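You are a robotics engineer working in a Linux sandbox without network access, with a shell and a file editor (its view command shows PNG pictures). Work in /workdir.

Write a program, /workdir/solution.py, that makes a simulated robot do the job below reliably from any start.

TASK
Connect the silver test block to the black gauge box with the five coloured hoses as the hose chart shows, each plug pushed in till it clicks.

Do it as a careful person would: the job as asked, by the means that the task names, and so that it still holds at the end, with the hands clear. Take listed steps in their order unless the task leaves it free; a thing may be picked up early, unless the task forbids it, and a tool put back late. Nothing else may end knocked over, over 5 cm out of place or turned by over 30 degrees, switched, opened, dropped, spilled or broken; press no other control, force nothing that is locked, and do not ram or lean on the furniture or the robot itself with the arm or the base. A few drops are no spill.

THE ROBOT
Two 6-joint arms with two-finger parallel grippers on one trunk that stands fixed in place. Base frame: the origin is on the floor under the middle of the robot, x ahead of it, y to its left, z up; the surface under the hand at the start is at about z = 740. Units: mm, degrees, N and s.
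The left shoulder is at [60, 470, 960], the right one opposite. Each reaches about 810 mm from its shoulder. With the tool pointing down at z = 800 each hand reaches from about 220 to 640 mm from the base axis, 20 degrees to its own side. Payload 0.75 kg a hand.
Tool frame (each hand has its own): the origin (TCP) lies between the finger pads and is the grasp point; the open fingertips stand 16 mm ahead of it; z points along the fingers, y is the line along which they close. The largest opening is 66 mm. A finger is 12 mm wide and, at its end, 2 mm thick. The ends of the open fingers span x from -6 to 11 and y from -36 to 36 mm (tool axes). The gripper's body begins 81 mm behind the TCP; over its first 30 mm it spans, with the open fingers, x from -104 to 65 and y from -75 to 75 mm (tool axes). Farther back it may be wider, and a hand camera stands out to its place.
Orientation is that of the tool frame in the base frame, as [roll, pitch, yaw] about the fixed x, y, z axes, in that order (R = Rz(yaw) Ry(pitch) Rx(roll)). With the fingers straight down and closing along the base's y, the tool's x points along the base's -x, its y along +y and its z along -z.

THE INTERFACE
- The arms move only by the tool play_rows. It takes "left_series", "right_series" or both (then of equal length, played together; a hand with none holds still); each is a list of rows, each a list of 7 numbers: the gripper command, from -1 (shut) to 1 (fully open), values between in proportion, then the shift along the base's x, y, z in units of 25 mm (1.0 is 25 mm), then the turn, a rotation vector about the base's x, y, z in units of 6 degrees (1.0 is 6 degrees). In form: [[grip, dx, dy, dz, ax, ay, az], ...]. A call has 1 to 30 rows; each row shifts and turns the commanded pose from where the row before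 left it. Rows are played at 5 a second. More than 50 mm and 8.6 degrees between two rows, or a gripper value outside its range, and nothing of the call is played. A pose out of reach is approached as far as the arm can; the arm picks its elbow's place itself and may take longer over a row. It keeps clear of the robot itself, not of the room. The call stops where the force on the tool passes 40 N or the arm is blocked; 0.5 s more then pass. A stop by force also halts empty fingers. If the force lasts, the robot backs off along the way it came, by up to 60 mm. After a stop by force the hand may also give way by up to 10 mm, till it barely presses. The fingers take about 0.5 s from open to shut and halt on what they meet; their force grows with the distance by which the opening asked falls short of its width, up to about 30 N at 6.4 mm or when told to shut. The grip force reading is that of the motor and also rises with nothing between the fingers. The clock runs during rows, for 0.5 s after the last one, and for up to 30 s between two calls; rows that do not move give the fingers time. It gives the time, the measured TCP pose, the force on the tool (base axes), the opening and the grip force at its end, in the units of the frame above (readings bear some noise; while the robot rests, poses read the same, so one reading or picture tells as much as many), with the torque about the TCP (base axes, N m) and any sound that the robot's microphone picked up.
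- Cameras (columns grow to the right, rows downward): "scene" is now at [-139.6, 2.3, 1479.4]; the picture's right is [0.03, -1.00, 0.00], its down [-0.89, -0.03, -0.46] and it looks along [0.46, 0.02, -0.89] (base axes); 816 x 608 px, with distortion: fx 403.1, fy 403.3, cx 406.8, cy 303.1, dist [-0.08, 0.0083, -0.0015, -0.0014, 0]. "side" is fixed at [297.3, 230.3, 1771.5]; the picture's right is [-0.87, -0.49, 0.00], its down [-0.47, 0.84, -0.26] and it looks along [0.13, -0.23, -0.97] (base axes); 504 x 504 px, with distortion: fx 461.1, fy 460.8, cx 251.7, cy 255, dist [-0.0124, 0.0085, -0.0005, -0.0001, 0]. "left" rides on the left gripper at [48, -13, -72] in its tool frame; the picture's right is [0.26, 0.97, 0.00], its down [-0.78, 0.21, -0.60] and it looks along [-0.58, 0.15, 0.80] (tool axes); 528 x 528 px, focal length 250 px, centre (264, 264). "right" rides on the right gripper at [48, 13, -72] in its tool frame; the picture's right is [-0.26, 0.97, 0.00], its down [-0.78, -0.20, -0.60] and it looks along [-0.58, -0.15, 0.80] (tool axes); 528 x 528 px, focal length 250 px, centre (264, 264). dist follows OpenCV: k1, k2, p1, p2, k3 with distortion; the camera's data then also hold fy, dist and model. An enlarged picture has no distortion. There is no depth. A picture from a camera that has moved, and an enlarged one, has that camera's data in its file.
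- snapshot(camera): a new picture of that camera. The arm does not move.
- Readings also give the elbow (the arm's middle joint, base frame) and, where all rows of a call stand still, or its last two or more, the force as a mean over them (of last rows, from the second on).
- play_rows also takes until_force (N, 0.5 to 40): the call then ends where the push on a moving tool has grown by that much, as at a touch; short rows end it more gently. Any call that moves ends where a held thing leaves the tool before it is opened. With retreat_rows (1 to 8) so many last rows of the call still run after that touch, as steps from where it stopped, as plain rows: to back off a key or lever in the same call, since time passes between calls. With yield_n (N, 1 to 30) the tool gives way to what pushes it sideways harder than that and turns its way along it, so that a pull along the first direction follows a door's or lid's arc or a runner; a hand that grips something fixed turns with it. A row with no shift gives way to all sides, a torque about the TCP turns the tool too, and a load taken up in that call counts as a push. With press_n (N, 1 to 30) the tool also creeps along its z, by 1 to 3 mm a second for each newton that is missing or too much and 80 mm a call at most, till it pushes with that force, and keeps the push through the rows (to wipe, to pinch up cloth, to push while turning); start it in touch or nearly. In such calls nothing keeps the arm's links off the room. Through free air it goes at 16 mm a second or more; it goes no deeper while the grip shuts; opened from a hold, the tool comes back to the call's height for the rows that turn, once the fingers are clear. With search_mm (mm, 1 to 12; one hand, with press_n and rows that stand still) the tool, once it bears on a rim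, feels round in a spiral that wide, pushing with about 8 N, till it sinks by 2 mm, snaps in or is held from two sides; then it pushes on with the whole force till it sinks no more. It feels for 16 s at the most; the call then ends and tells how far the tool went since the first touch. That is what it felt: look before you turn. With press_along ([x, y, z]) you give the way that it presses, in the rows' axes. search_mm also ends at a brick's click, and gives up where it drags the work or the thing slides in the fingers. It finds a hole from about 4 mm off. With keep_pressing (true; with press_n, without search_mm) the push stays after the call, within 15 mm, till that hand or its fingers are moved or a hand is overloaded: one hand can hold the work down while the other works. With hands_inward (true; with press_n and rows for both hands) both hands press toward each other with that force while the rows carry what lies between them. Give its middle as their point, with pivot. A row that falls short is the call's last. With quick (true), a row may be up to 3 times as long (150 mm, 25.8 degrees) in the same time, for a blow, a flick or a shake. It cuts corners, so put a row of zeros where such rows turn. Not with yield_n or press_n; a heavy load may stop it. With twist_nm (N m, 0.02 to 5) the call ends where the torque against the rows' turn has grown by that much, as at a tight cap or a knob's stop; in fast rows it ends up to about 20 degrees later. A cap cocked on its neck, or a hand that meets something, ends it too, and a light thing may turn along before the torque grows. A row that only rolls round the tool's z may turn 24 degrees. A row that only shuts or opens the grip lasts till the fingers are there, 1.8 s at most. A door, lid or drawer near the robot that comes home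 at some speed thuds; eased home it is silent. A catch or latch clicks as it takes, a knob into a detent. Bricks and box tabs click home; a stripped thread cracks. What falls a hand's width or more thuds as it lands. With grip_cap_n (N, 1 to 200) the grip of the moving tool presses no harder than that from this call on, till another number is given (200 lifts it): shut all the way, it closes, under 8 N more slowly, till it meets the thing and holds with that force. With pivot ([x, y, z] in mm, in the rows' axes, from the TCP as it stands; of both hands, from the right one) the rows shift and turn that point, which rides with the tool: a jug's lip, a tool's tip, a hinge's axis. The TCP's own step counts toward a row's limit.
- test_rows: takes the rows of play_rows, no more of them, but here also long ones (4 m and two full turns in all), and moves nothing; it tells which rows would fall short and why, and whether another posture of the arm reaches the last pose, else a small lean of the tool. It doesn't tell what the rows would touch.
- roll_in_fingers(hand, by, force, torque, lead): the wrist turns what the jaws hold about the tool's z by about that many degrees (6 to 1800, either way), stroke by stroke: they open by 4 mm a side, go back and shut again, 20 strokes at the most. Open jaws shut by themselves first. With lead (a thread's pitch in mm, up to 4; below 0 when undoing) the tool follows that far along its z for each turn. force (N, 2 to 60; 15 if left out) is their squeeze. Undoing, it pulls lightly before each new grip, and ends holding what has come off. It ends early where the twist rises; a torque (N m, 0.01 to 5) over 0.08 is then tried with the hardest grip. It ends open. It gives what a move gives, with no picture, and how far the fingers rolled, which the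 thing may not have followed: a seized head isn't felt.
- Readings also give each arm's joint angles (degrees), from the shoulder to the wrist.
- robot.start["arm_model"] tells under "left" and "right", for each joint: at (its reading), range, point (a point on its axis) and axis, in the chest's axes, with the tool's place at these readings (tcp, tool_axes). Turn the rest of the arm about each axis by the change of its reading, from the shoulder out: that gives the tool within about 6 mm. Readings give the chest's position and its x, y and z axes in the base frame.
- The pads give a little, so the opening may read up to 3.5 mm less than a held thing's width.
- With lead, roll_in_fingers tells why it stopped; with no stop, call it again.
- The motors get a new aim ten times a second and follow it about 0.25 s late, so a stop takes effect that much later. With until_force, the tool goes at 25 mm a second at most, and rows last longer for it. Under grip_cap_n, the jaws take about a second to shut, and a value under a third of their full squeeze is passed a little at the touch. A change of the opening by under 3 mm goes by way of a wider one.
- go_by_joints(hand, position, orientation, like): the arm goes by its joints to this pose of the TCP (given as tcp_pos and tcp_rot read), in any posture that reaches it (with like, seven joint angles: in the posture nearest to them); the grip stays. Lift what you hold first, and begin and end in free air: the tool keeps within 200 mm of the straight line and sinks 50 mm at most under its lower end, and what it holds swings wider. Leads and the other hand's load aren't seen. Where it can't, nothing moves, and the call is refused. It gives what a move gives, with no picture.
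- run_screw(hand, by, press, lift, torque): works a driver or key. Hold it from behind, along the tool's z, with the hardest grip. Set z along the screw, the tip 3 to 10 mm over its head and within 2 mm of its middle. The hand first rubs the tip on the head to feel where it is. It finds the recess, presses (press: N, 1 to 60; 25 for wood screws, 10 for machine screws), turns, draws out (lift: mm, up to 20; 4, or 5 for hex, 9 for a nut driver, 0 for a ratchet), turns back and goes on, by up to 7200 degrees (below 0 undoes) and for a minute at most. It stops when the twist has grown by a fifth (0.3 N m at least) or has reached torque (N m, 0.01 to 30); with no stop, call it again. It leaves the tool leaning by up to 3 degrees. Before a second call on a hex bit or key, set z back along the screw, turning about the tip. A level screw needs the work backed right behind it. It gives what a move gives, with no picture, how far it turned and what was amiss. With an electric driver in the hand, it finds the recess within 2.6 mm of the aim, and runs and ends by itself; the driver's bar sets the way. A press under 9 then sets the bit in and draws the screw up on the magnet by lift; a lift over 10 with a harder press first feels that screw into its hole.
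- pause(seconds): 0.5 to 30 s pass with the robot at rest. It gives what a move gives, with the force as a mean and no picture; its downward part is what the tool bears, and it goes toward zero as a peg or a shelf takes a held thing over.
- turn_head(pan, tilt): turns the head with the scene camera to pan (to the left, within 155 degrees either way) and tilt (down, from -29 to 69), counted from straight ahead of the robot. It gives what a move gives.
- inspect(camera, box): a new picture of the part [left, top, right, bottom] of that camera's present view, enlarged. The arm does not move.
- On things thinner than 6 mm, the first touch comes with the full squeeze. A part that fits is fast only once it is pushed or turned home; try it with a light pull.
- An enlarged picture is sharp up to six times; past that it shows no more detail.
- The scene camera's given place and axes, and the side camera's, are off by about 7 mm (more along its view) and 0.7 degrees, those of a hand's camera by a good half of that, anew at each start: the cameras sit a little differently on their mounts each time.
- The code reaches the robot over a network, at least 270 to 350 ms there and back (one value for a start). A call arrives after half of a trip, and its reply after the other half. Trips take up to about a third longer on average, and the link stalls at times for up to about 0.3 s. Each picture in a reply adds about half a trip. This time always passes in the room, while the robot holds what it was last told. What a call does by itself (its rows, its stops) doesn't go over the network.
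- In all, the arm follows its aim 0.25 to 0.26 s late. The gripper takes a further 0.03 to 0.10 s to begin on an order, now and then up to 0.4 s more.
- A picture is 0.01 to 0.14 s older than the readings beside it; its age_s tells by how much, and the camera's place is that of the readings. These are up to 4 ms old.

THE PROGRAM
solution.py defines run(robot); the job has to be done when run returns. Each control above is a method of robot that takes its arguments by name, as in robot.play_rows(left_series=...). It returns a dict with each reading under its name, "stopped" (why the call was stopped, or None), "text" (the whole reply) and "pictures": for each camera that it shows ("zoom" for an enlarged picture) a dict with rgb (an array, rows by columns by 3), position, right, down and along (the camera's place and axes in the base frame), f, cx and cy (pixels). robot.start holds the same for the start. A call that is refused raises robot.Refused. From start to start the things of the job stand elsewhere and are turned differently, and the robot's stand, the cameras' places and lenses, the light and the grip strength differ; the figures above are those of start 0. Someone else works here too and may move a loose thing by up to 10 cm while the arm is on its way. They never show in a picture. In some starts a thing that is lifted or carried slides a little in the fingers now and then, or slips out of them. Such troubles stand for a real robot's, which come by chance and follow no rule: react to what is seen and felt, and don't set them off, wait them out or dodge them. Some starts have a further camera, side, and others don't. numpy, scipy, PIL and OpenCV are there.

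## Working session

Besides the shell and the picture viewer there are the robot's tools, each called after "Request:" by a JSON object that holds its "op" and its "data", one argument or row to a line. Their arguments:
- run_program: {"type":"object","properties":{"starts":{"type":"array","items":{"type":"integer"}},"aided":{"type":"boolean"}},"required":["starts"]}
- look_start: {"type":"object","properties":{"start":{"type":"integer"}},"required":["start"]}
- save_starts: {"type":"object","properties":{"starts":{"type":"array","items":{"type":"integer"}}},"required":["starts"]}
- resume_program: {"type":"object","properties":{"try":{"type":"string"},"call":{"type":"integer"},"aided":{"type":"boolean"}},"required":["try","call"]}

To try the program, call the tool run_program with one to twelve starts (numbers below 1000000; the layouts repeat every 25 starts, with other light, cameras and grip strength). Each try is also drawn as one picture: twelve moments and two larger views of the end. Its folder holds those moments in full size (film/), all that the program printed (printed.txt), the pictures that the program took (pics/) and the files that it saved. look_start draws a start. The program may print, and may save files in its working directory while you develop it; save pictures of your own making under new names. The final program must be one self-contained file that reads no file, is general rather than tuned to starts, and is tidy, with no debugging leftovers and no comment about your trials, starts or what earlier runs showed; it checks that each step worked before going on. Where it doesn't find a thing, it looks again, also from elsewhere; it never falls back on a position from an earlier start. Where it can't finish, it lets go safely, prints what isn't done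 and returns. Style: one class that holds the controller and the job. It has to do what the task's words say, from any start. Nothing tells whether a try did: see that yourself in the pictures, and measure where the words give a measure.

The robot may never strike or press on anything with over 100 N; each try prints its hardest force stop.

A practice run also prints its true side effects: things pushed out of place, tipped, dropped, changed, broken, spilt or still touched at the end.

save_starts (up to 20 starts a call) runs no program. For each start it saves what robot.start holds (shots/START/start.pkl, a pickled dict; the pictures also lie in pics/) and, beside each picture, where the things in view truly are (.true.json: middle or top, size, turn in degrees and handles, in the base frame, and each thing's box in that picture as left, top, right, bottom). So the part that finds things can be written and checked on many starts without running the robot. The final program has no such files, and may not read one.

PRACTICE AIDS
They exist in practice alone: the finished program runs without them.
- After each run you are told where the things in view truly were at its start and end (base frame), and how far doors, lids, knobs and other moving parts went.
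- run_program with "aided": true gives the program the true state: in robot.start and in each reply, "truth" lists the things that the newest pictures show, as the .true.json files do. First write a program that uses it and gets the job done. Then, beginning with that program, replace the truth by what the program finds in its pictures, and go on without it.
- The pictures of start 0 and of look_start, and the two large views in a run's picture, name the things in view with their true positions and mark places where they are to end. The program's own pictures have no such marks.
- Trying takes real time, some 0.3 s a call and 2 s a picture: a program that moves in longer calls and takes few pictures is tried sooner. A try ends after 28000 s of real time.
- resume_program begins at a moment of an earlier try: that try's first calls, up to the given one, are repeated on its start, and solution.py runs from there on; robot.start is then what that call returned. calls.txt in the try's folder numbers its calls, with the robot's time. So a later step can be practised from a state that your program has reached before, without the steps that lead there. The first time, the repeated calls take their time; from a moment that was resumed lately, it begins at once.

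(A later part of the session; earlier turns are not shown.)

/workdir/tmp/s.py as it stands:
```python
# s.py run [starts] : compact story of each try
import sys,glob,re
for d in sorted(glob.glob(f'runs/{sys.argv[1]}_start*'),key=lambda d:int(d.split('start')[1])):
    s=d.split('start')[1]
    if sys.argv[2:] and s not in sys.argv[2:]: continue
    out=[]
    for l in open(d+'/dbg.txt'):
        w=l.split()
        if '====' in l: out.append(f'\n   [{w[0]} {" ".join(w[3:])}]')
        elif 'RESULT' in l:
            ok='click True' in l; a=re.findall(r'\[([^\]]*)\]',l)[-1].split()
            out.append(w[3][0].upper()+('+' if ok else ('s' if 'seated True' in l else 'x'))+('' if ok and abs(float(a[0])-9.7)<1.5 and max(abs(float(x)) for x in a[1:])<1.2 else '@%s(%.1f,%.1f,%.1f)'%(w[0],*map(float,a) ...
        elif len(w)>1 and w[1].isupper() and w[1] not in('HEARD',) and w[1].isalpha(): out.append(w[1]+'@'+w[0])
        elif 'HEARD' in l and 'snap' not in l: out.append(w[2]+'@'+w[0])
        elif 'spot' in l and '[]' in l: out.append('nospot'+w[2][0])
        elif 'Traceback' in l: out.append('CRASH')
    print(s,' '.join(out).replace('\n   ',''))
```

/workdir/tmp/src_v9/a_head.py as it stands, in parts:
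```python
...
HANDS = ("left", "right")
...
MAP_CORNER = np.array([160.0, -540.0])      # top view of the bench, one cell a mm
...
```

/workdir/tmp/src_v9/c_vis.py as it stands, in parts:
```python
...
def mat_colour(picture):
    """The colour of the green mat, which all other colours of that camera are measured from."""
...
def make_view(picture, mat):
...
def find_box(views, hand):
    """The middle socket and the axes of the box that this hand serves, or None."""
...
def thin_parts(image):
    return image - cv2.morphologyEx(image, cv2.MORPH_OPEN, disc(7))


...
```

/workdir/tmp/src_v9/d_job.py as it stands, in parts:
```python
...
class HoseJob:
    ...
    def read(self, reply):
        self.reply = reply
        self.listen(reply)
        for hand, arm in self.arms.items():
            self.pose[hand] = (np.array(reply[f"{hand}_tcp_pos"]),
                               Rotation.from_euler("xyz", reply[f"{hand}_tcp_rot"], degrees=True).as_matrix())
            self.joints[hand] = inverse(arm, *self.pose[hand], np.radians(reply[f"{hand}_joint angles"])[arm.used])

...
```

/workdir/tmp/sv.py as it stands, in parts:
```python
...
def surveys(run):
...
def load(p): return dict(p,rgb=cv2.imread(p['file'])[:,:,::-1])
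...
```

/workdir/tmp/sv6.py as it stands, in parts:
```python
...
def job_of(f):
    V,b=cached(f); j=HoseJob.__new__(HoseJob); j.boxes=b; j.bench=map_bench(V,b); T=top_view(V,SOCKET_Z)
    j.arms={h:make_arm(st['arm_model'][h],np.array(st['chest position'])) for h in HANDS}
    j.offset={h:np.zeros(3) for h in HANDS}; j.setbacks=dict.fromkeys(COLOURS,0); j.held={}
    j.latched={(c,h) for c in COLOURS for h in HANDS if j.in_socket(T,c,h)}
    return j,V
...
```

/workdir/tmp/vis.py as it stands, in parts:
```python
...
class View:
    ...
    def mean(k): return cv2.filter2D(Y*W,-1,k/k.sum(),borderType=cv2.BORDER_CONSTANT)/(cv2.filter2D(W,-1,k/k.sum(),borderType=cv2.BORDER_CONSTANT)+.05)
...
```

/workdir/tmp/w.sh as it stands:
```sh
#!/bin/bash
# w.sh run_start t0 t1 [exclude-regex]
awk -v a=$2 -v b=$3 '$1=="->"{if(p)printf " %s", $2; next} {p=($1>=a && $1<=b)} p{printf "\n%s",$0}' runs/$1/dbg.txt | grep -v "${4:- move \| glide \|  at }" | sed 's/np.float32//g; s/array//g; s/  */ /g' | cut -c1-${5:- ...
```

View /workdir/tmp/a.png

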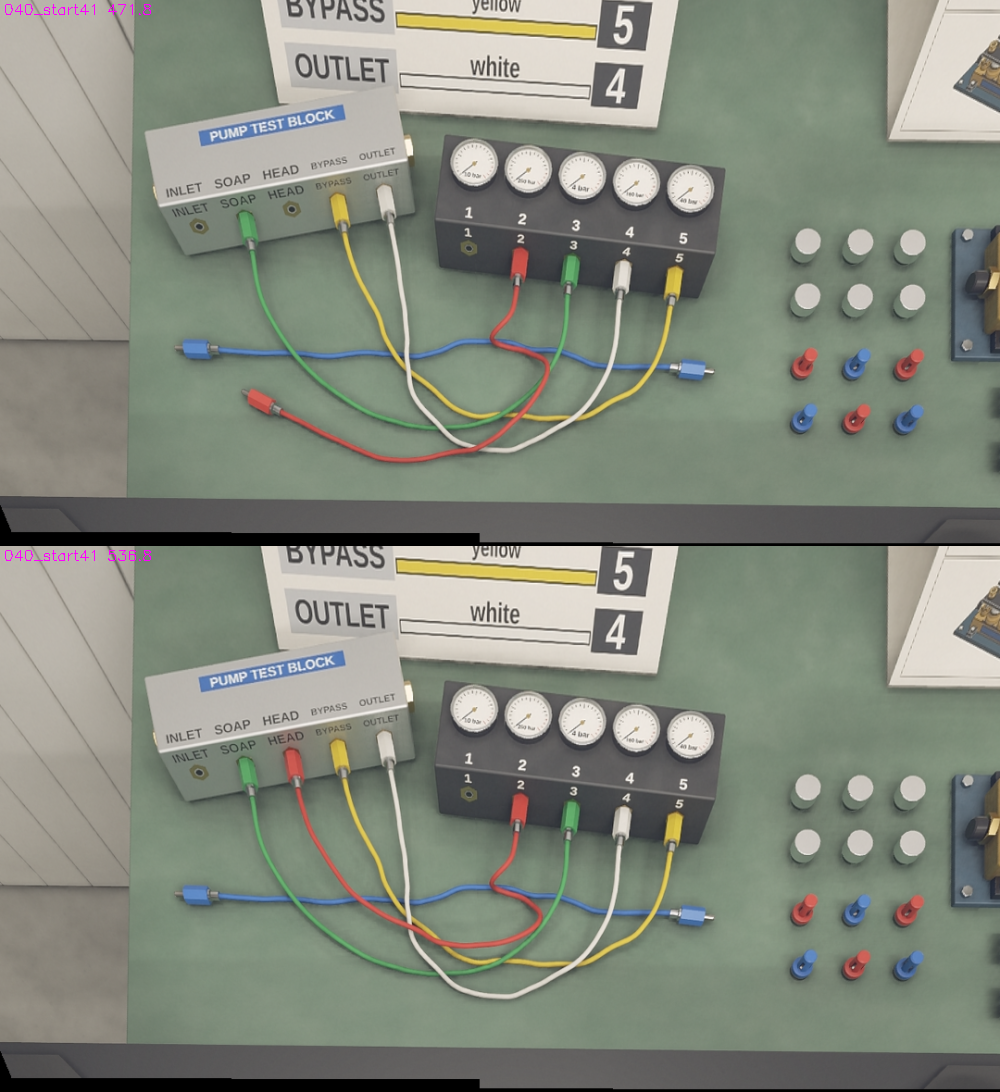

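```bash
cd /workdir && cat tmp/sv2.py; cat tmp/sv3.py; cat tmp/sv6.py; cat tmp/k.py | head -30; ls tmp/sc | wc -l; du -sh tmp/sc
```

```text
# cache all surveys of runs: tones top view + boxes
exec(open('tmp/sv.py').read().split("if __name__")[0])
import os
os.makedirs('tmp/sc',exist_ok=True)
for d in sorted(glob.glob(f'runs/{sys.argv[1]}_start*'))[int(sys.argv[2])::2]:
    run=d[5:]; mat=None
    for t,P in surveys(run):
        P=[load(p) for p in P]
        if len(P)<2: continue
        if mat is None: mat=mat_colour(P[1])
        V=[make_view(p,mat) for p in P]
        boxes={h:find_box(V,h) for h in HANDS}
        for v in V: v.rgb=v.rgb.astype('uint8'); v.tones=v.tones.astype('float16'); v.clear=None
        pickle.dump((V,boxes),open(f'tmp/sc/{run}_{t:04.0f}.pkl','wb'))
exec(open('tmp/k.py').read())
def cached(f):
    V,boxes=pickle.load(open(f,'rb'))
    for v in V: v.rgb=v.rgb.astype('float32'); v.tones=v.tones.astype('float32'); v.clear=np.ones(v.rgb.shape[:2],np.float32)
    return V,boxes
exec(open('tmp/sv3.py').read())
exec(open('src/d_job.py').read())
LOG=[]
def note(*a): LOG.append(a)
st=pickle.load(open('shots/0/start.pkl','rb'))
def job_of(f):
    V,b=cached(f); j=HoseJob.__new__(HoseJob); j.boxes=b; j.bench=map_bench(V,b); T=top_view(V,SOCKET_Z)
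    j.arms={h:make_arm(st['arm_model'][h],np.array(st['chest position'])) for h in HANDS}
    j.offset={h:np.zeros(3) for h in HANDS}; j.setbacks=dict.fromkeys(COLOURS,0); j.held={}
    j.latched={(c,h) for c in COLOURS for h in HANDS if j.in_socket(T,c,h)}
    return j,V
if __name__=='__main__':
  for f in sorted(glob.glob('tmp/sc/'+sys.argv[1]))[int(sys.argv[2])::int(sys.argv[3])]:
    j,V=job_of(f); H={c:j.find_hose(c) for c in COLOURS if j.open_ends(c)}; H={c:h for c,h in H.items() if h}
    if not H: continue
    j.next_hose(H); line=f[11:-4]
    for c,h in H.items():
        line+=f' | {c[0]}{length_of(h.course):.0f}'+''.join('<'+u[0] for u in h.under if u in H)+''.join(f' {e[0].upper()}'+('?' if e not in h.plugs else ''.join('<'+u[0] for u in h.plugs[e].near)+("" if j.graspable(e,h.plugs[e],j.latched) else "#")) for e in j.open_ends(c) if e not in h.plugs or h.plugs[e].near or not j.graspable(e,h.plugs[e],j.latched))
    print(line,' => ',''.join(c[0] for c in LOG[-1][1]),'%.1f'%sum(LOG[-1][2]),flush=True)
import sys,glob,pickle,time
def note(*a): pass
def keep(*a): pass
for f in ('a_head','b_geo','c_vis'): exec(open(f'src/{f}.py').read())
np.set_printoptions(precision=2,suppress=True,linewidth=200)
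cv2.setNumThreads(1)
def cases(pat):
    out=[]
    for d in sorted(glob.glob(f'runs/{pat}')):
        Z=sorted(glob.glob(d+'/pics/*_zoom.png'),key=lambda p:int(p.split('/')[-1].split('_')[0]))
        try: K=pickle.load(open(d+'/kept.pkl','rb'))
        except Exception: continue
        for n,t,gaps,mats,pos,axes,f,centre,hid,args in K:
            hand='left' if pos[1]<0 else 'right'
            if n>=len(Z): continue
            out.append(SimpleNamespace(run=d[5:],t=t,file=Z[n],hand=hand,gap=gaps[hand],mat=mats[hand],pos=pos,axes=axes,f=f,centre=centre,hid=hid,args=args,colour=args[0],held=gaps[hand]<20))
    return out
def view_of(c):
    rgb=cv2.imread(c.file)[:,:,::-1].astype(np.float32)
    v=SimpleNamespace(rgb=rgb,tones=log_colours(rgb)-c.mat,clear=np.ones(rgb.shape[:2],np.float32),pos=c.pos,axes=c.axes,f=c.f,centre=c.centre)
    if c.hid:
        for s in (1,-1): hide(v,finger_points(c.gap,s))
    return v
def overlay(v,found,txt='',size=380,base=None):
    im=np.clip(255*(v.rgb/255)**0.7,0,255).astype('uint8') if base is None else base
    im=np.ascontiguousarray(im)
    c=project(v,found.pos); r=22*v.f/((found.pos-v.pos)@v.axes[:,2]); s=size/(2*r)
    M=np.array([[s,0,size/2-s*c[0]],[0,s,size/2-s*c[1]]]); im=cv2.warpAffine(im,M,(size,size),flags=cv2.INTER_LINEAR)
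    for u,w in zip(project(v,found.points@found.axes.T+found.pos),found.support):
        cv2.circle(im,tuple(np.round((M@np.r_[u,1])*8).astype(int).tolist()),7,(255,0,255) if w>0.25 else (0,255,255),-1,cv2.LINE_AA,3)
271
2.3G	tmp/sc
```

```bash
cd /workdir && df -h . | tail -1; cat > tmp/sv10.py <<'E'
# cache chosen runs: sv10.py run_start ...
exec(open('tmp/sv.py').read().split("if __name__")[0])
for run in sys.argv[1:]:
    mat=None
    for t,P in surveys(run):
        P=[load(p) for p in P]
        if len(P)<2: continue
        if mat is None: mat=mat_colour(P[1])
        V=[make_view(p,mat) for p in P]
        boxes={h:find_box(V,h) for h in HANDS}
        for v in V: v.rgb=v.rgb.astype('uint8'); v.tones=v.tones.astype('float16'); v.clear=None
        pickle.dump((V,boxes),open(f'tmp/sc/{run}_{t:04.0f}.pkl','wb'))
E
(python3 tmp/sv10.py 040_start41 040_start46 &  python3 tmp/sv10.py 040_start59; wait); ls tmp/sc | grep 040
cat > tmp/t1.py <<'E'
exec(open('tmp/sv6.py').read().split("if __name__")[0])
j,V=job_of('tmp/sc/040_start41_0537.pkl')
seen=thin_parts(j.bench.maps['blue'])[::2,::2]>0.45
p,n=ndimage.label(seen,np.ones((3,3)))
for k in np.argsort(-np.bincount(p.ravel())[1:])[:6]+1:
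    c=np.argwhere(p==k); print(len(c),2*c.mean(0)+MAP_CORNER)
E
python3 tmp/t1.py
```

```text
/dev/vda        252G  8.2G   73G  11% /
024_start11_0404.pkl
027_start17_0403.pkl
027_start22_0403.pkl
027_start24_0404.pkl
039_start14_0400.pkl
040_start41_0010.pkl
040_start41_0126.pkl
040_start41_0233.pkl
040_start41_0279.pkl
040_start41_0391.pkl
040_start41_0472.pkl
040_start41_0537.pkl
040_start46_0011.pkl
040_start46_0129.pkl
040_start46_0241.pkl
040_start46_0303.pkl
040_start46_0416.pkl
040_start46_0468.pkl
040_start46_0518.pkl
040_start46_0643.pkl
040_start59_0011.pkl
040_start59_0065.pkl
040_start59_0119.pkl
040_start59_0164.pkl
040_start59_0252.pkl
040_start59_0293.pkl
040_start59_0334.pkl
040_start59_0398.pkl
040_start59_0448.pkl
040_start59_0538.pkl
040_start59_0594.pkl
040_start59_0635.pkl
040_start59_0686.pkl
040_start59_0736.pkl
040_start59_0781.pkl
040_start59_0859.pkl
040_start59_0984.pkl
141 [ 355.84 -386.34]
135 [373.53  53.64]
132 [ 297.56 -329.24]
122 [368.87 265.44]
90 [365.6  187.47]
77 [360.21 -91.51]
```

```bash
cd /workdir && python3 tmp/s.py 040 46 59; python3 tmp/sv.py 2 800 040_start46:19,129,250,312,425,500
```

```text
46 [19.8 red] CROWDED@29.1 L+ R+@121.6(11.6,-0.3,0.7) [129.4 blue] CROWDED@138.7 L+ R+@233.5(11.6,-0.1,0.6) PEEK@250.2 [250.2 yellow] FETCH@250.2 LAY@277.1 thud,@298.5 PEEK@312.0 [312.0 white] L+@376.7(11.2,-0.7,-0.2) R+ PEEK@425.1 [425.1 yellow] FETCH@425.1 LAY@452.8 PEEK@476.9 [476.9 yellow] MISSED@509.2 PEEK@526.7 [526.7 yellow] CROWDED@535.1 L+@603.8(11.3,-0.2,-0.2) R+ PEEK@651.1
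59 [19.4 white] STOPPED@50.8 BADHOLD@53.1 MISSED@57.1 [65.3 blue] CROWDED@75.2 STOPPED@100.5 BADHOLD@107.4 MISSED@111.2 [119.2 yellow] STOPPED@143.9 STOPPED@150.4 BADHOLD@152.6 MISSED@156.5 [164.2 white] STOPPED@195.8 thud@198.1 STOPPED@202.9 L+ [251.6 white] STOPPED@275.0 STOPPED@285.7 EMPTY@285.7 MISSED@285.7 [292.6 white] FETCH@292.6 LAY@320.5 [334.4 green] STOPPED@377.3 BADHOLD@385.2 MISSED@389.8 [397.7 white] CROWDED@408.8 STOPPED@421.9 STOPPED@426.9 STOPPED@430.8 BADHOLD@437.4 MISSED@440.6 [447.9 white] STOPPED@470.9 Rs@514.2(16.7,-0.4,4.2) BADHOLD@519.3 NOSOCKET@519.3 LAY@522.7 [538.0 blue] CROWDED@550.0 STOPPED@582.0 BADHOLD@584.4 EMPTY@584.4 STOPPED@586.6 MISSED@586.6 [594.1 blue] FETCH@594.1 LAY@622.9 [635.3 blue] CROWDED@647.9 STOPPED@668.9 STOPPED@676.2 MISSED@676.2 [685.8 yellow] CROWDED@698.0 STOPPED@714.0 STOPPED@718.2 STOPPED@723.1 STOPPED@727.8 MISSED@727.8 [736.5 green] CROWDED@748.6 STOPPED@766.4 STOPPED@771.1 MISSED@771.1 [781.2 white] STOPPED@805.1 R+@851.0(12.4,-0.4,-0.2) [858.8 blue] L+@942.7(11.2,0.1,0.1) R+@976.3(11.6,-0.0,-0.1)
```

View /workdir/tmp/a.png

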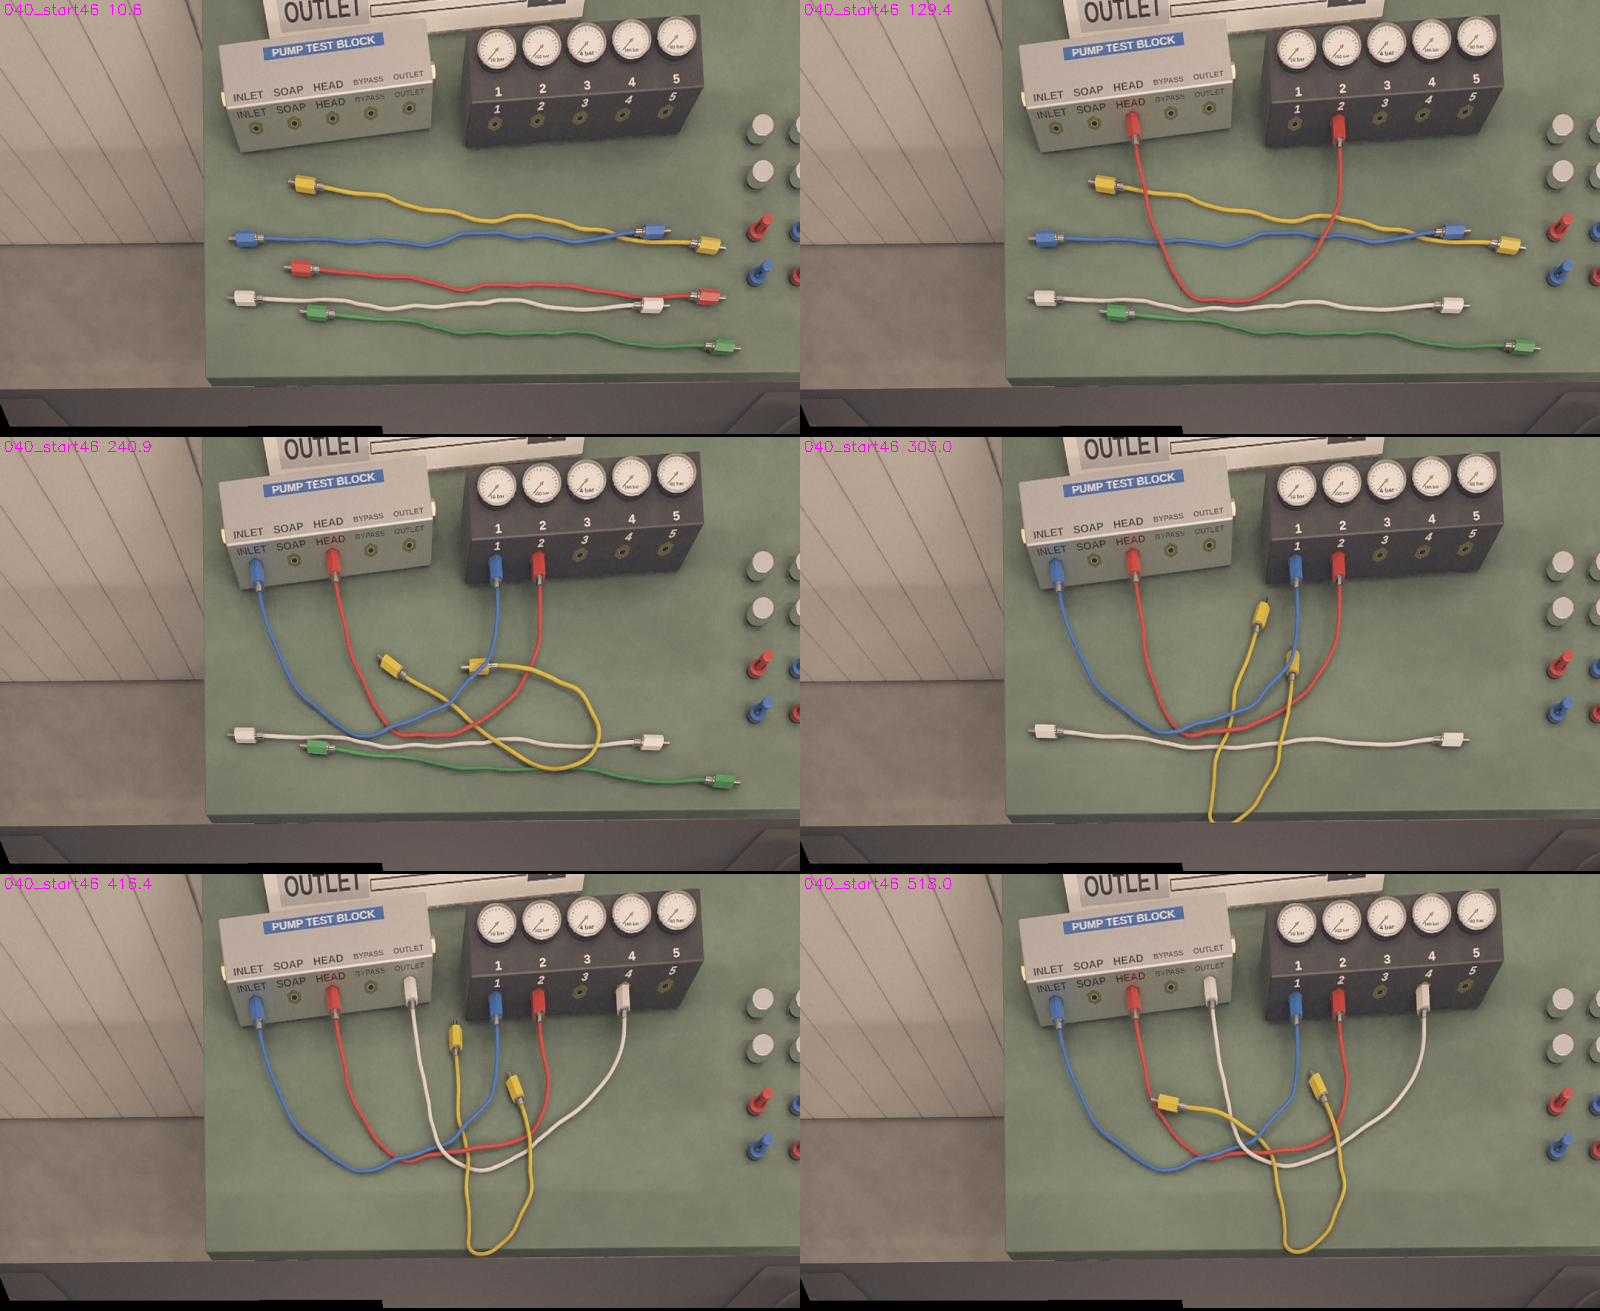

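```bash
cd /workdir && bash tmp/w.sh 040_start46 129 175 ' glide \|  at \|grasp' 170 | head -50;  bash tmp/w.sh 040_start46 240 304 ' glide \|  at ' 170; ls runs/040_start46/film
```

```text
129.4 move left [300 470 980] err [ 2. -4.3 18.6] [-0.28 -1.7 0.39]
129.4 move right [ 300 -470 980] err [ 3.5 2.8 12.8] [-0.57 -1.41 -0.29]
129.4 box left [563.5 87. ] 7.50 1.25 1.92
129.4 box right [ 563.75 -234.75] 4.05 1.08 1.26
129.4 hose blue 584 ['red'] [('left', ([427., 207.]), 90.0, (1.4), []), ('right', ([ 437., -344.]), -90.0, (1.4), ['yellow'])]
129.4 hose green 569 [] [('left', ([327., 111.]), 85.0, (1.38), []), ('right', ([ 281., -437.]), -95.0, (1.34), [])]
129.4 hose yellow 587 ['blue', 'red'] [('left', ([500., 129.]), 80.0, (1.27), []), ('right', ([ 418., -418.]), -95.0, (1.11), [])]
129.4 hose white 589 [] [('left', ([348., 210.]), 90.0, (1.4), []), ('right', ([ 338., -343.]), -90.0, (1.37), [])]
129.4 order ('blue', 'yellow', 'white', 'green') [np.float64(10.7), np.float64(-0.3), np.float64(2.8), np.float64(-0.4), np.float64(-0.5), np.float64(-0.1)]
129.4 ==== connect blue
138.7 move left [415.15 195.33 823.5 ] err [ -0.25 4.07 -11.9 ] [1.5 0.92 0.09]
138.7 move right [ 421.64 -320.64 823.5 ] err [-3.44 -1.56 -8.6 ] [-1. 1.11 -0.06]
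138.7 spot left [(([1.85, 4.67]), 100.0, (1.39), (1.0))]
138.7 lying left [417.64 209.68 750.4 ] [ 0.64 -5.32 1.47] yaw 91.77 rel [14.51 -3.84 59.19] 23.07 q 0.71 o025
138.7 lying left [417.72 208.68 751.12] [ 0.72 -6.32 2.18] yaw -88.24 rel [15.15 -3.91 58.14] -19.83 q 0.57 o026
138.7 spot right [(([ 6.36, -9.36]), -80.0, (1.4), (1.0))]
138.7 lying right [ 427.65 -338.76 751.51] [-0.35 6.24 2.1 ] yaw -85.20 rel [ 9.28 9.61 63.86] 21.04 q 0.76 o027
138.7 lying right [ 427.69 -337.97 752.31] [-0.31 7.03 2.9 ] yaw 94.69 rel [ 9.69 9.63 62.81] -21.41 q 0.61 o028
138.7 CROWDED right 0 {0: np.float64(314.0), 12: np.float64(391.0), 24: np.float64(384.0)}
144.8 move left [418. 198.01 781.29] err [-2.8 0.79 -0.89] [ 0.14 0.47 -0.08]
144.8 move right [ 426.61 -326.42 782.11] err [-1.61 0.62 0.69] [-0.07 0.45 0.1 ]
144.8 lying left [417.37 209.47 749.7 ] [-0.27 -0.21 -0.71] yaw 91.77 rel [ 1.57 -2.66 31.94] 22.02 q 0.69 o029
144.8 lying right [ 426.7 -337.13 750.91] [-0.95 1.62 -0.6 ] yaw -84.89 rel [ 2.6 -0.41 32.62] 22.50 q 0.73 o030
155.7 move left [417.47 206.18 760.24] err [ 1.13 -0.88 -0.24] [ 0.06 -0.09 -0.31]
155.7 move right [ 426.39 -333.71 761.41] err [ 0.81 0.51 -0.71] [ 0.04 -0.37 0.45]
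155.7 lying left [417.59 209.3 749.56] [ 0.22 -0.17 -0.14] yaw 91.74 rel [ 0.12 1.16 11.09] 21.93 q 0.77 o031
155.7 lying right [ 427.78 -336.18 750.43] [ 1.08 0.95 -0.48] yaw -85.11 rel [ 2.04 -1.31 10.03] 22.12 q 0.76 o032
162.9 move left [418.87 190.59 804.12] err [ 0.33 0.21 -1.42] [-0.1 -0.1 0.46]
162.9 move right [ 425.28 -319.28 805.6 ] err [ 1.32 0.38 -0.9 ] [ 0.3 0.03 -0.2 ]
162.9 held left [-0.03 0.38 9.93] pitch 21.90 yaw -0.06 q 0.77 gap 13.70 o033
162.9 held right [ 2.41 -0.63 9.33] pitch 21.66 yaw 0.36 q 0.77 gap 14.10 o034
174.5 move left [451.9 172.9 825. ] err [-0.5 -0.2 0.3] [-0.14 2.34 -0.1 ]
174.5 move right [ 454.91 -117.74 825. ] err [-0.51 -1.46 -7.1 ] [-0.05 1.71 -0.11]

240.9 move left [300 470 980] err [ 0.7 -5.4 11.5] [-0.06 -1.63 0.59]
240.9 move right [ 300 -470 980] err [ 3.6 5.2 15.9] [-0. -1.41 -0.39]
240.9 box left [563.5 86.75] 7.35 1.21 1.85
240.9 box right [ 564. -235.] 4.05 1.00 1.17
240.9 hose green 589 ['yellow'] [('left', ([330., 112.]), 80.0, (1.37), []), ('right', ([ 284., -437.]), -100.0, (1.37), [])]
240.9 hose yellow 296 [] [('left', ([441., 13.]), 60.0, (1.39), [])]
240.9 hose white 581 ['yellow'] [('left', ([348., 210.]), 90.0, (1.4), []), ('right', ([ 338., -343.]), -90.0, (1.37), [])]
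250.2 move left [295. 200. 930.] err [ 1.3 3.9 -7.8] [1.09 1. 0.39]
250.2 move right [ 295. -200. 930.] err [-1.3 -3. -5.5] [-1. 0.6 0.09]
250.2 PEEK o047
250.2 hose yellow 301 [] [('left', ([441., 13.]), 60.0, (1.39), [])]
250.2 order ('yellow', 'white', 'green') [np.float64(-0.2), np.float64(-0.3), np.float64(-0.1)]
250.2 ==== connect yellow
250.2 grasp left [ 0.45 0.17 -0.88] 22.00
250.2 grasp right [ 0. 0.17 -0.98] 28.00
250.2 FETCH right yellow [ 306. -220.] 258.14 22.00
258.6 move right [ 290.49 -226.03 823.5 ] err [-2.19 -2.77 0.2 ] [ 0.11 2.36 -0.08]
258.6 take right [-0.88 7.91] 84.10 16.12
258.6 grasp right [ 0.02 0.17 -0.98] 28.00
261.4 move right [ 289.51 -204.04 787.43] err [ 0.09 -0.46 -1.53] [-0.41 -0.06 0.29]
261.4 take right [-0.43 -1.75] 87.76 22.00
261.4 grasp right [ 0.01 0.17 -0.98] 28.00
263.8 move right [ 289.14 -205.8 764.43] err [-0.54 -0.3 0.87] [ 0.1 -0.1 -0.28]
277.1 took 4.20 [1.9, 2.2, 2.9] [ 0.06 -1.1 -1.63]
277.1 LAY right [335.17 24.22 748.5 ] -80.00
292.7 move right [319.66 33.18 838.5 ] err [ 1.24 -3.08 -17.9 ] [ 2.87 -1.29 0.77]
294.7 move right [319.66 33.18 762.5 ] err [-3.36 -1.98 2. ] [ 4.46 -2.22 0.62]
298.5 move right [312.38 36.07 817.91] err [ 1.22 2.83 -3.31] [-0.36 0.34 -0.34]
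298.5 HEARD thud, thud call 195
303.0 move left [300 470 980] err [ 0.2 -1.9 7.9] [-0.08 -1.2 -0.61]
303.0 move right [ 300 -470 980] err [ 1.6 3.6 17.5] [ 2.26 0.56 -0.42]
303.0 box left [563.5 86.75] 7.35 1.21 1.85
303.0 box right [ 563.75 -235. ] 4.05 1.00 1.17
303.0 hose yellow 378 ['blue'] [('left', ([511., -83.]), -20.0, (1.35), [])]
303.0 hose white 583 ['yellow'] [('left', ([353., 209.]), 90.0, (1.4), []), ('right', ([ 341., -341.]), -90.0, (1.38), [])]
00_0s.png
01_29s.png
02_68s.png
03_92s.png
04_116s.png
05_148s.png
06_205s.png
07_259s.png
08_329s.png
09_410s.png
10_567s.png
11_652s.png
```

```bash
cd /workdir && cat tmp/o.py; python3 tmp/o.py 3 520 040_start46:27,30,32,34,36,42
```

```text
# o.py cols size run:num ... -> tmp/a.png
import sys,cv2,numpy as np,glob
cols,size=int(sys.argv[1]),int(sys.argv[2]); ims=[]
for a in sys.argv[3:]:
    r,ns=a.split(':')
    for n in ns.split(','):
        im=cv2.imread(f'runs/{r}/o{int(n):03d}.jpg'); s=size/max(im.shape[:2]); im=cv2.resize(im,None,fx=s,fy=s,interpolation=cv2.INTER_AREA)
        c=np.zeros((size,size,3),'uint8'); c[:im.shape[0],:im.shape[1]]=im[:size,:size]; cv2.putText(c,f'{r} {n}',(3,14),0,0.5,(255,0,255)); ims.append(c)
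while len(ims)%cols: ims.append(np.zeros_like(ims[0]))
cv2.imwrite('tmp/a.png',np.vstack([np.hstack(ims[i:i+cols]) for i in range(0,len(ims),cols)]))
```

View /workdir/tmp/a.png

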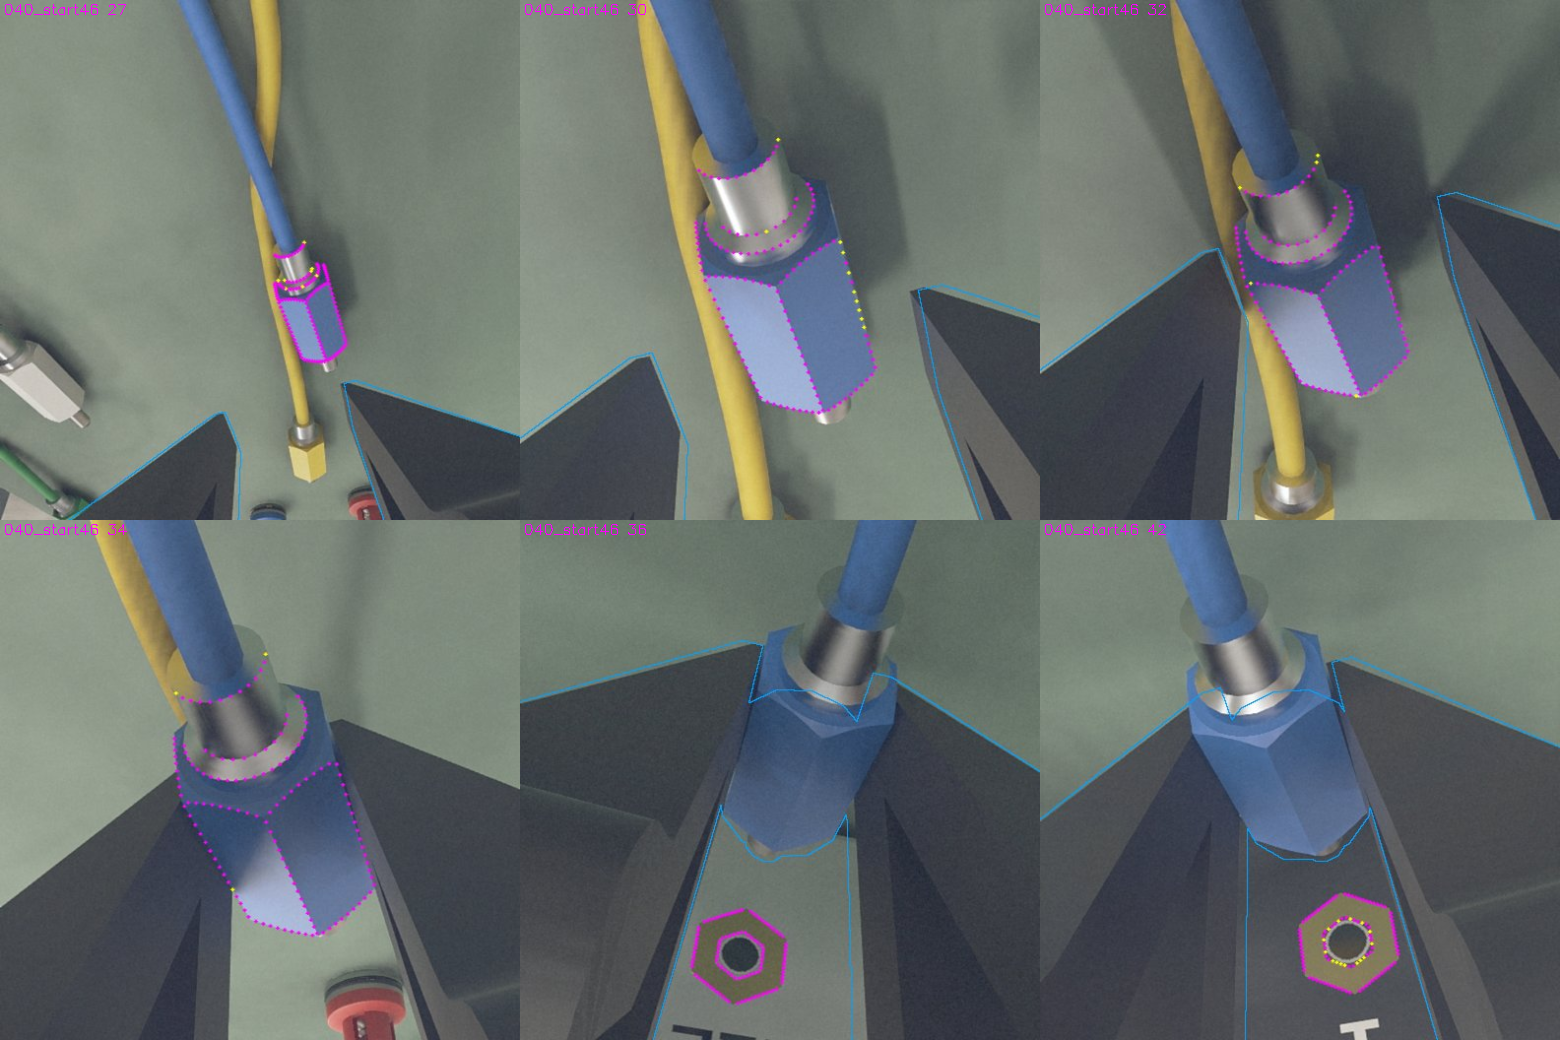

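```bash
cd /workdir && grep -h "STOPPED\|mount\|offset" runs/040_start59/dbg.txt | cut -c1-150; bash tmp/w.sh 040_start59 19 66 ' glide \|  at \|grasp' 170 | tail -32
```

```text
  3.2 mount left [ 7.65 -1.46 -5.81] 0.80 [-0.14 -0.23  4.84]
  3.2 mount right [-8.38 -1.94  2.93] 0.42 [-0.15 -0.28  4.81]
 19.4 offset left [-2.57 -8.93 -0.12]
 19.4 offset right [-2.85 -3.75 -5.61]
 50.8 STOPPED stopped in row 1 (right hand): the force on the tool passed its limit at 40 N (the readings are from after the stop); the commanded pose
100.5 STOPPED stopped in row 4 (right hand): the force on the tool passed its limit at 46 N (the readings are from after the stop); the commanded pose
143.9 STOPPED stopped in row 4 (right hand): the force on the tool passed its limit at 54 N (the readings are from after the stop); the commanded pose
150.4 STOPPED stopped in row 1 (right hand): the force on the tool passed its limit at 40 N (the readings are from after the stop); the commanded pose
195.8 STOPPED stopped in row 1 (right hand): the force on the tool passed its limit at 40 N (the readings are from after the stop); the commanded pose
202.9 STOPPED stopped in row 9 (right hand): the held thing left the tool; the commanded pose is now the measured one
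275.0 STOPPED stopped in row 3 (right hand): the force on the tool passed its limit at 46 N (the readings are from after the stop); the commanded pose
285.7 STOPPED stopped in row 10 (right hand): the held thing left the tool; the commanded pose is now the measured one
377.3 STOPPED stopped in row 4 (right hand): the force on the tool passed its limit at 40 N (the readings are from after the stop); the commanded pose
421.9 STOPPED stopped in row 1 (right hand): the force on the tool passed its limit at 59 N (the readings are from after the stop); the commanded pose
426.9 STOPPED stopped in row 3 (right hand): the force on the tool passed its limit at 44 N (the readings are from after the stop); the commanded pose
430.8 STOPPED stopped in row 4 (right hand): the force on the tool passed its limit at 40 N (the readings are from after the stop); the commanded pose
470.9 STOPPED stopped in row 4 (right hand): the force on the tool passed its limit at 44 N (the readings are from after the stop); the commanded pose
582.0 STOPPED stopped in row 1 (right hand): the force on the tool passed its limit at 42 N (the readings are from after the stop); the commanded pose
586.6 STOPPED stopped in row 1 (left hand): the held thing left the tool; the commanded pose is now the measured one
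668.9 STOPPED stopped in row 6 (right hand): the force on the tool passed its limit at 40 N (the readings are from after the stop); the commanded pose
676.2 STOPPED stopped in row 4 (right hand): the force on the tool passed its limit at 40 N (the readings are from after the stop); the commanded pose
714.0 STOPPED stopped in row 1 (right hand): the force on the tool passed its limit at 59 N (the readings are from after the stop); the commanded pose
718.2 STOPPED stopped in row 7 (right hand): the force on the tool passed its limit at 40 N (the readings are from after the stop); the commanded pose
723.1 STOPPED stopped in row 6 (right hand): the force on the tool passed its limit at 42 N (the readings are from after the stop); the commanded pose
727.8 STOPPED stopped in row 6 (right hand): the force on the tool passed its limit at 41 N (the readings are from after the stop); the commanded pose
766.4 STOPPED stopped in row 1 (right hand): the force on the tool passed its limit at 51 N (the readings are from after the stop); the commanded pose
771.1 STOPPED stopped in row 6 (right hand): the force on the tool passed its limit at 42 N (the readings are from after the stop); the commanded pose
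805.1 STOPPED stopped in row 4 (right hand): the force on the tool passed its limit at 44 N (the readings are from after the stop); the commanded pose
 35.9 lying right [ 423.57 -221.14 737.73] [ 2.56 -3.36 0.71] yaw -76.87 rel [-1.92 2.36 33.28] 21.97 q 0.65 o007
 35.9 lying left [299.82 307.12 746.96] [-0.6 1.19 -0.8 ] yaw 104.44 rel [ 1.48 -0.44 33.16] 22.28 q 0.67 o008
 40.9 move right [ 423.02 -218.77 748.51] err [-1.32 1.97 5.99] [ 0.24 -0.14 0.04]
 40.9 move left [300.59 304.12 757.56] err [ 0.51 -0.72 0.24] [ 0.14 -0.06 0.13]
 40.9 lying right [ 424.52 -222.14 737.77] [ 0.96 -1. 0.04] yaw -76.98 rel [-0.54 0.25 17.39] 21.78 q 0.60 o009
 40.9 lying left [300.45 307.32 746.84] [ 0.63 0.2 -0.12] yaw 104.46 rel [ 0.64 0.08 11.48] 22.31 q 0.66 o010
 44.6 move right [ 423.98 -219.77 748.54] err [-1.88 3.07 5.86] [ 0.23 -0.14 0.34]
 44.6 lying right [ 424.58 -222.13 738.01] [0.05 0.01 0.24] yaw -76.96 rel [-0.6 -0.13 17.42] 21.73 q 0.61 o011
 47.5 move right [ 424.03 -219.76 748.79] err [-1.53 3.26 5.41] [ 0.16 -0.16 0.42]
 47.5 lying right [ 424.78 -222.18 737.82] [ 0.21 -0.05 -0.2 ] yaw -76.96 rel [-0.64 -0.38 17.4 ] 21.78 q 0.61 o012
 50.8 STOPPED stopped in row 1 (right hand): the force on the tool passed its limit at 40 N (the readings are from after the stop); the commanded pose is now the measured
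 53.1 move right [ 420.49 -201.9 800.97] err [ 0.01 -0.7 -3.77] [-0.04 0.19 -0.26]
 53.1 move left [304.75 289.3 802.75] err [-0.05 -0.7 -1.65] [0.15 0.23 0.17]
 53.1 held right [-0.96 0.48 19.13] pitch -5.61 yaw 0.16 q 0.61 gap 14.80 o013
 53.1 BADHOLD right
 53.1 held left [ 0.49 0.47 11.16] pitch 21.97 yaw -0.26 q 0.66 gap 15.80 o014
 57.1 move right [ 422.74 -211.62 760.26] err [-0.14 0.12 2.64] [0.1 0.02 0. ]
 57.1 move left [302.25 298.98 762.65] err [-2.45 3.22 -0.35] [0.66 0.26 0.04]
 57.1 MISSED ['right']
 61.0 move right [ 418.53 -196.89 812.07] err [-0.33 0.49 -2.27] [-0.02 0.09 0.37]
 61.0 move left [305.18 282.54 812.86] err [ 2.02 -2.34 0.64] [-0.56 -0.24 0.16]
 65.3 move left [300 470 980] err [ 2. -2.1 3.8] [-1.34 0.49 0.21]
 65.3 move right [ 300 -470 980] err [3. 3.7 9.6] [ 1.49 0.06 -0.51]
 65.3 box left [453. 175.] 0.45 1.30 1.84
 65.3 box right [ 493.25 -141. ] 5.85 1.15 1.31
 65.3 hose blue 590 ['white'] [('right', ([ 388., -250.]), -90.0, (1.39), []), ('left', ([366., 299.]), 90.0, (1.39), [])]
 65.3 hose green 564 [] [('right', ([ 237., -267.]), -90.0, (1.36), []), ('left', ([233., 282.]), 90.0, (1.35), [])]
 65.3 hose red 584 ['yellow'] [('left', ([310., 231.]), 90.0, (1.39), []), ('right', ([ 377., -313.]), -85.0, (1.38), [])]
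 65.3 hose yellow 590 ['blue'] [('right', ([ 293., -335.]), -95.0, (1.4), []), ('left', ([408., 202.]), 80.0, (1.37), [])]
 65.3 hose white 557 ['red', 'yellow'] [('right', ([ 438., -215.]), -75.0, (1.38), []), ('left', ([297., 317.]), 105.0, (1.38), [])]
 65.3 order ('blue', 'yellow', 'red', 'green', 'white') [np.float64(-0.1), np.float64(7.9), np.float64(-0.4), np.float64(9.0), np.float64(0.0), np.float64(-0.3), np.float
 65.3 ==== connect blue
```

```bash
cd /workdir && python3 tmp/o.py 2 760 040_start59:1,2 040_start41:1,2; grep -h "mount" runs/0[234]*/dbg.txt | awk '{for(i=1;i<=NF;i++) if($i ~ /\]$/){print $(i+1); break}}' | sort -n | awk '{a[NR]=$1} END{print NR; for(i=1;i<=30;i++) printf "%s ",a[i]; print "...", a[int(NR/2)]}'
```

```text
221
0.39 0.39 0.40 0.42 0.47 0.48 0.48 0.48 0.48 0.52 0.55 0.56 0.57 0.57 0.58 0.59 0.59 0.60 0.61 0.62 0.62 0.62 0.63 0.63 0.63 0.64 0.65 0.65 0.65 0.65 ... 0.76
```

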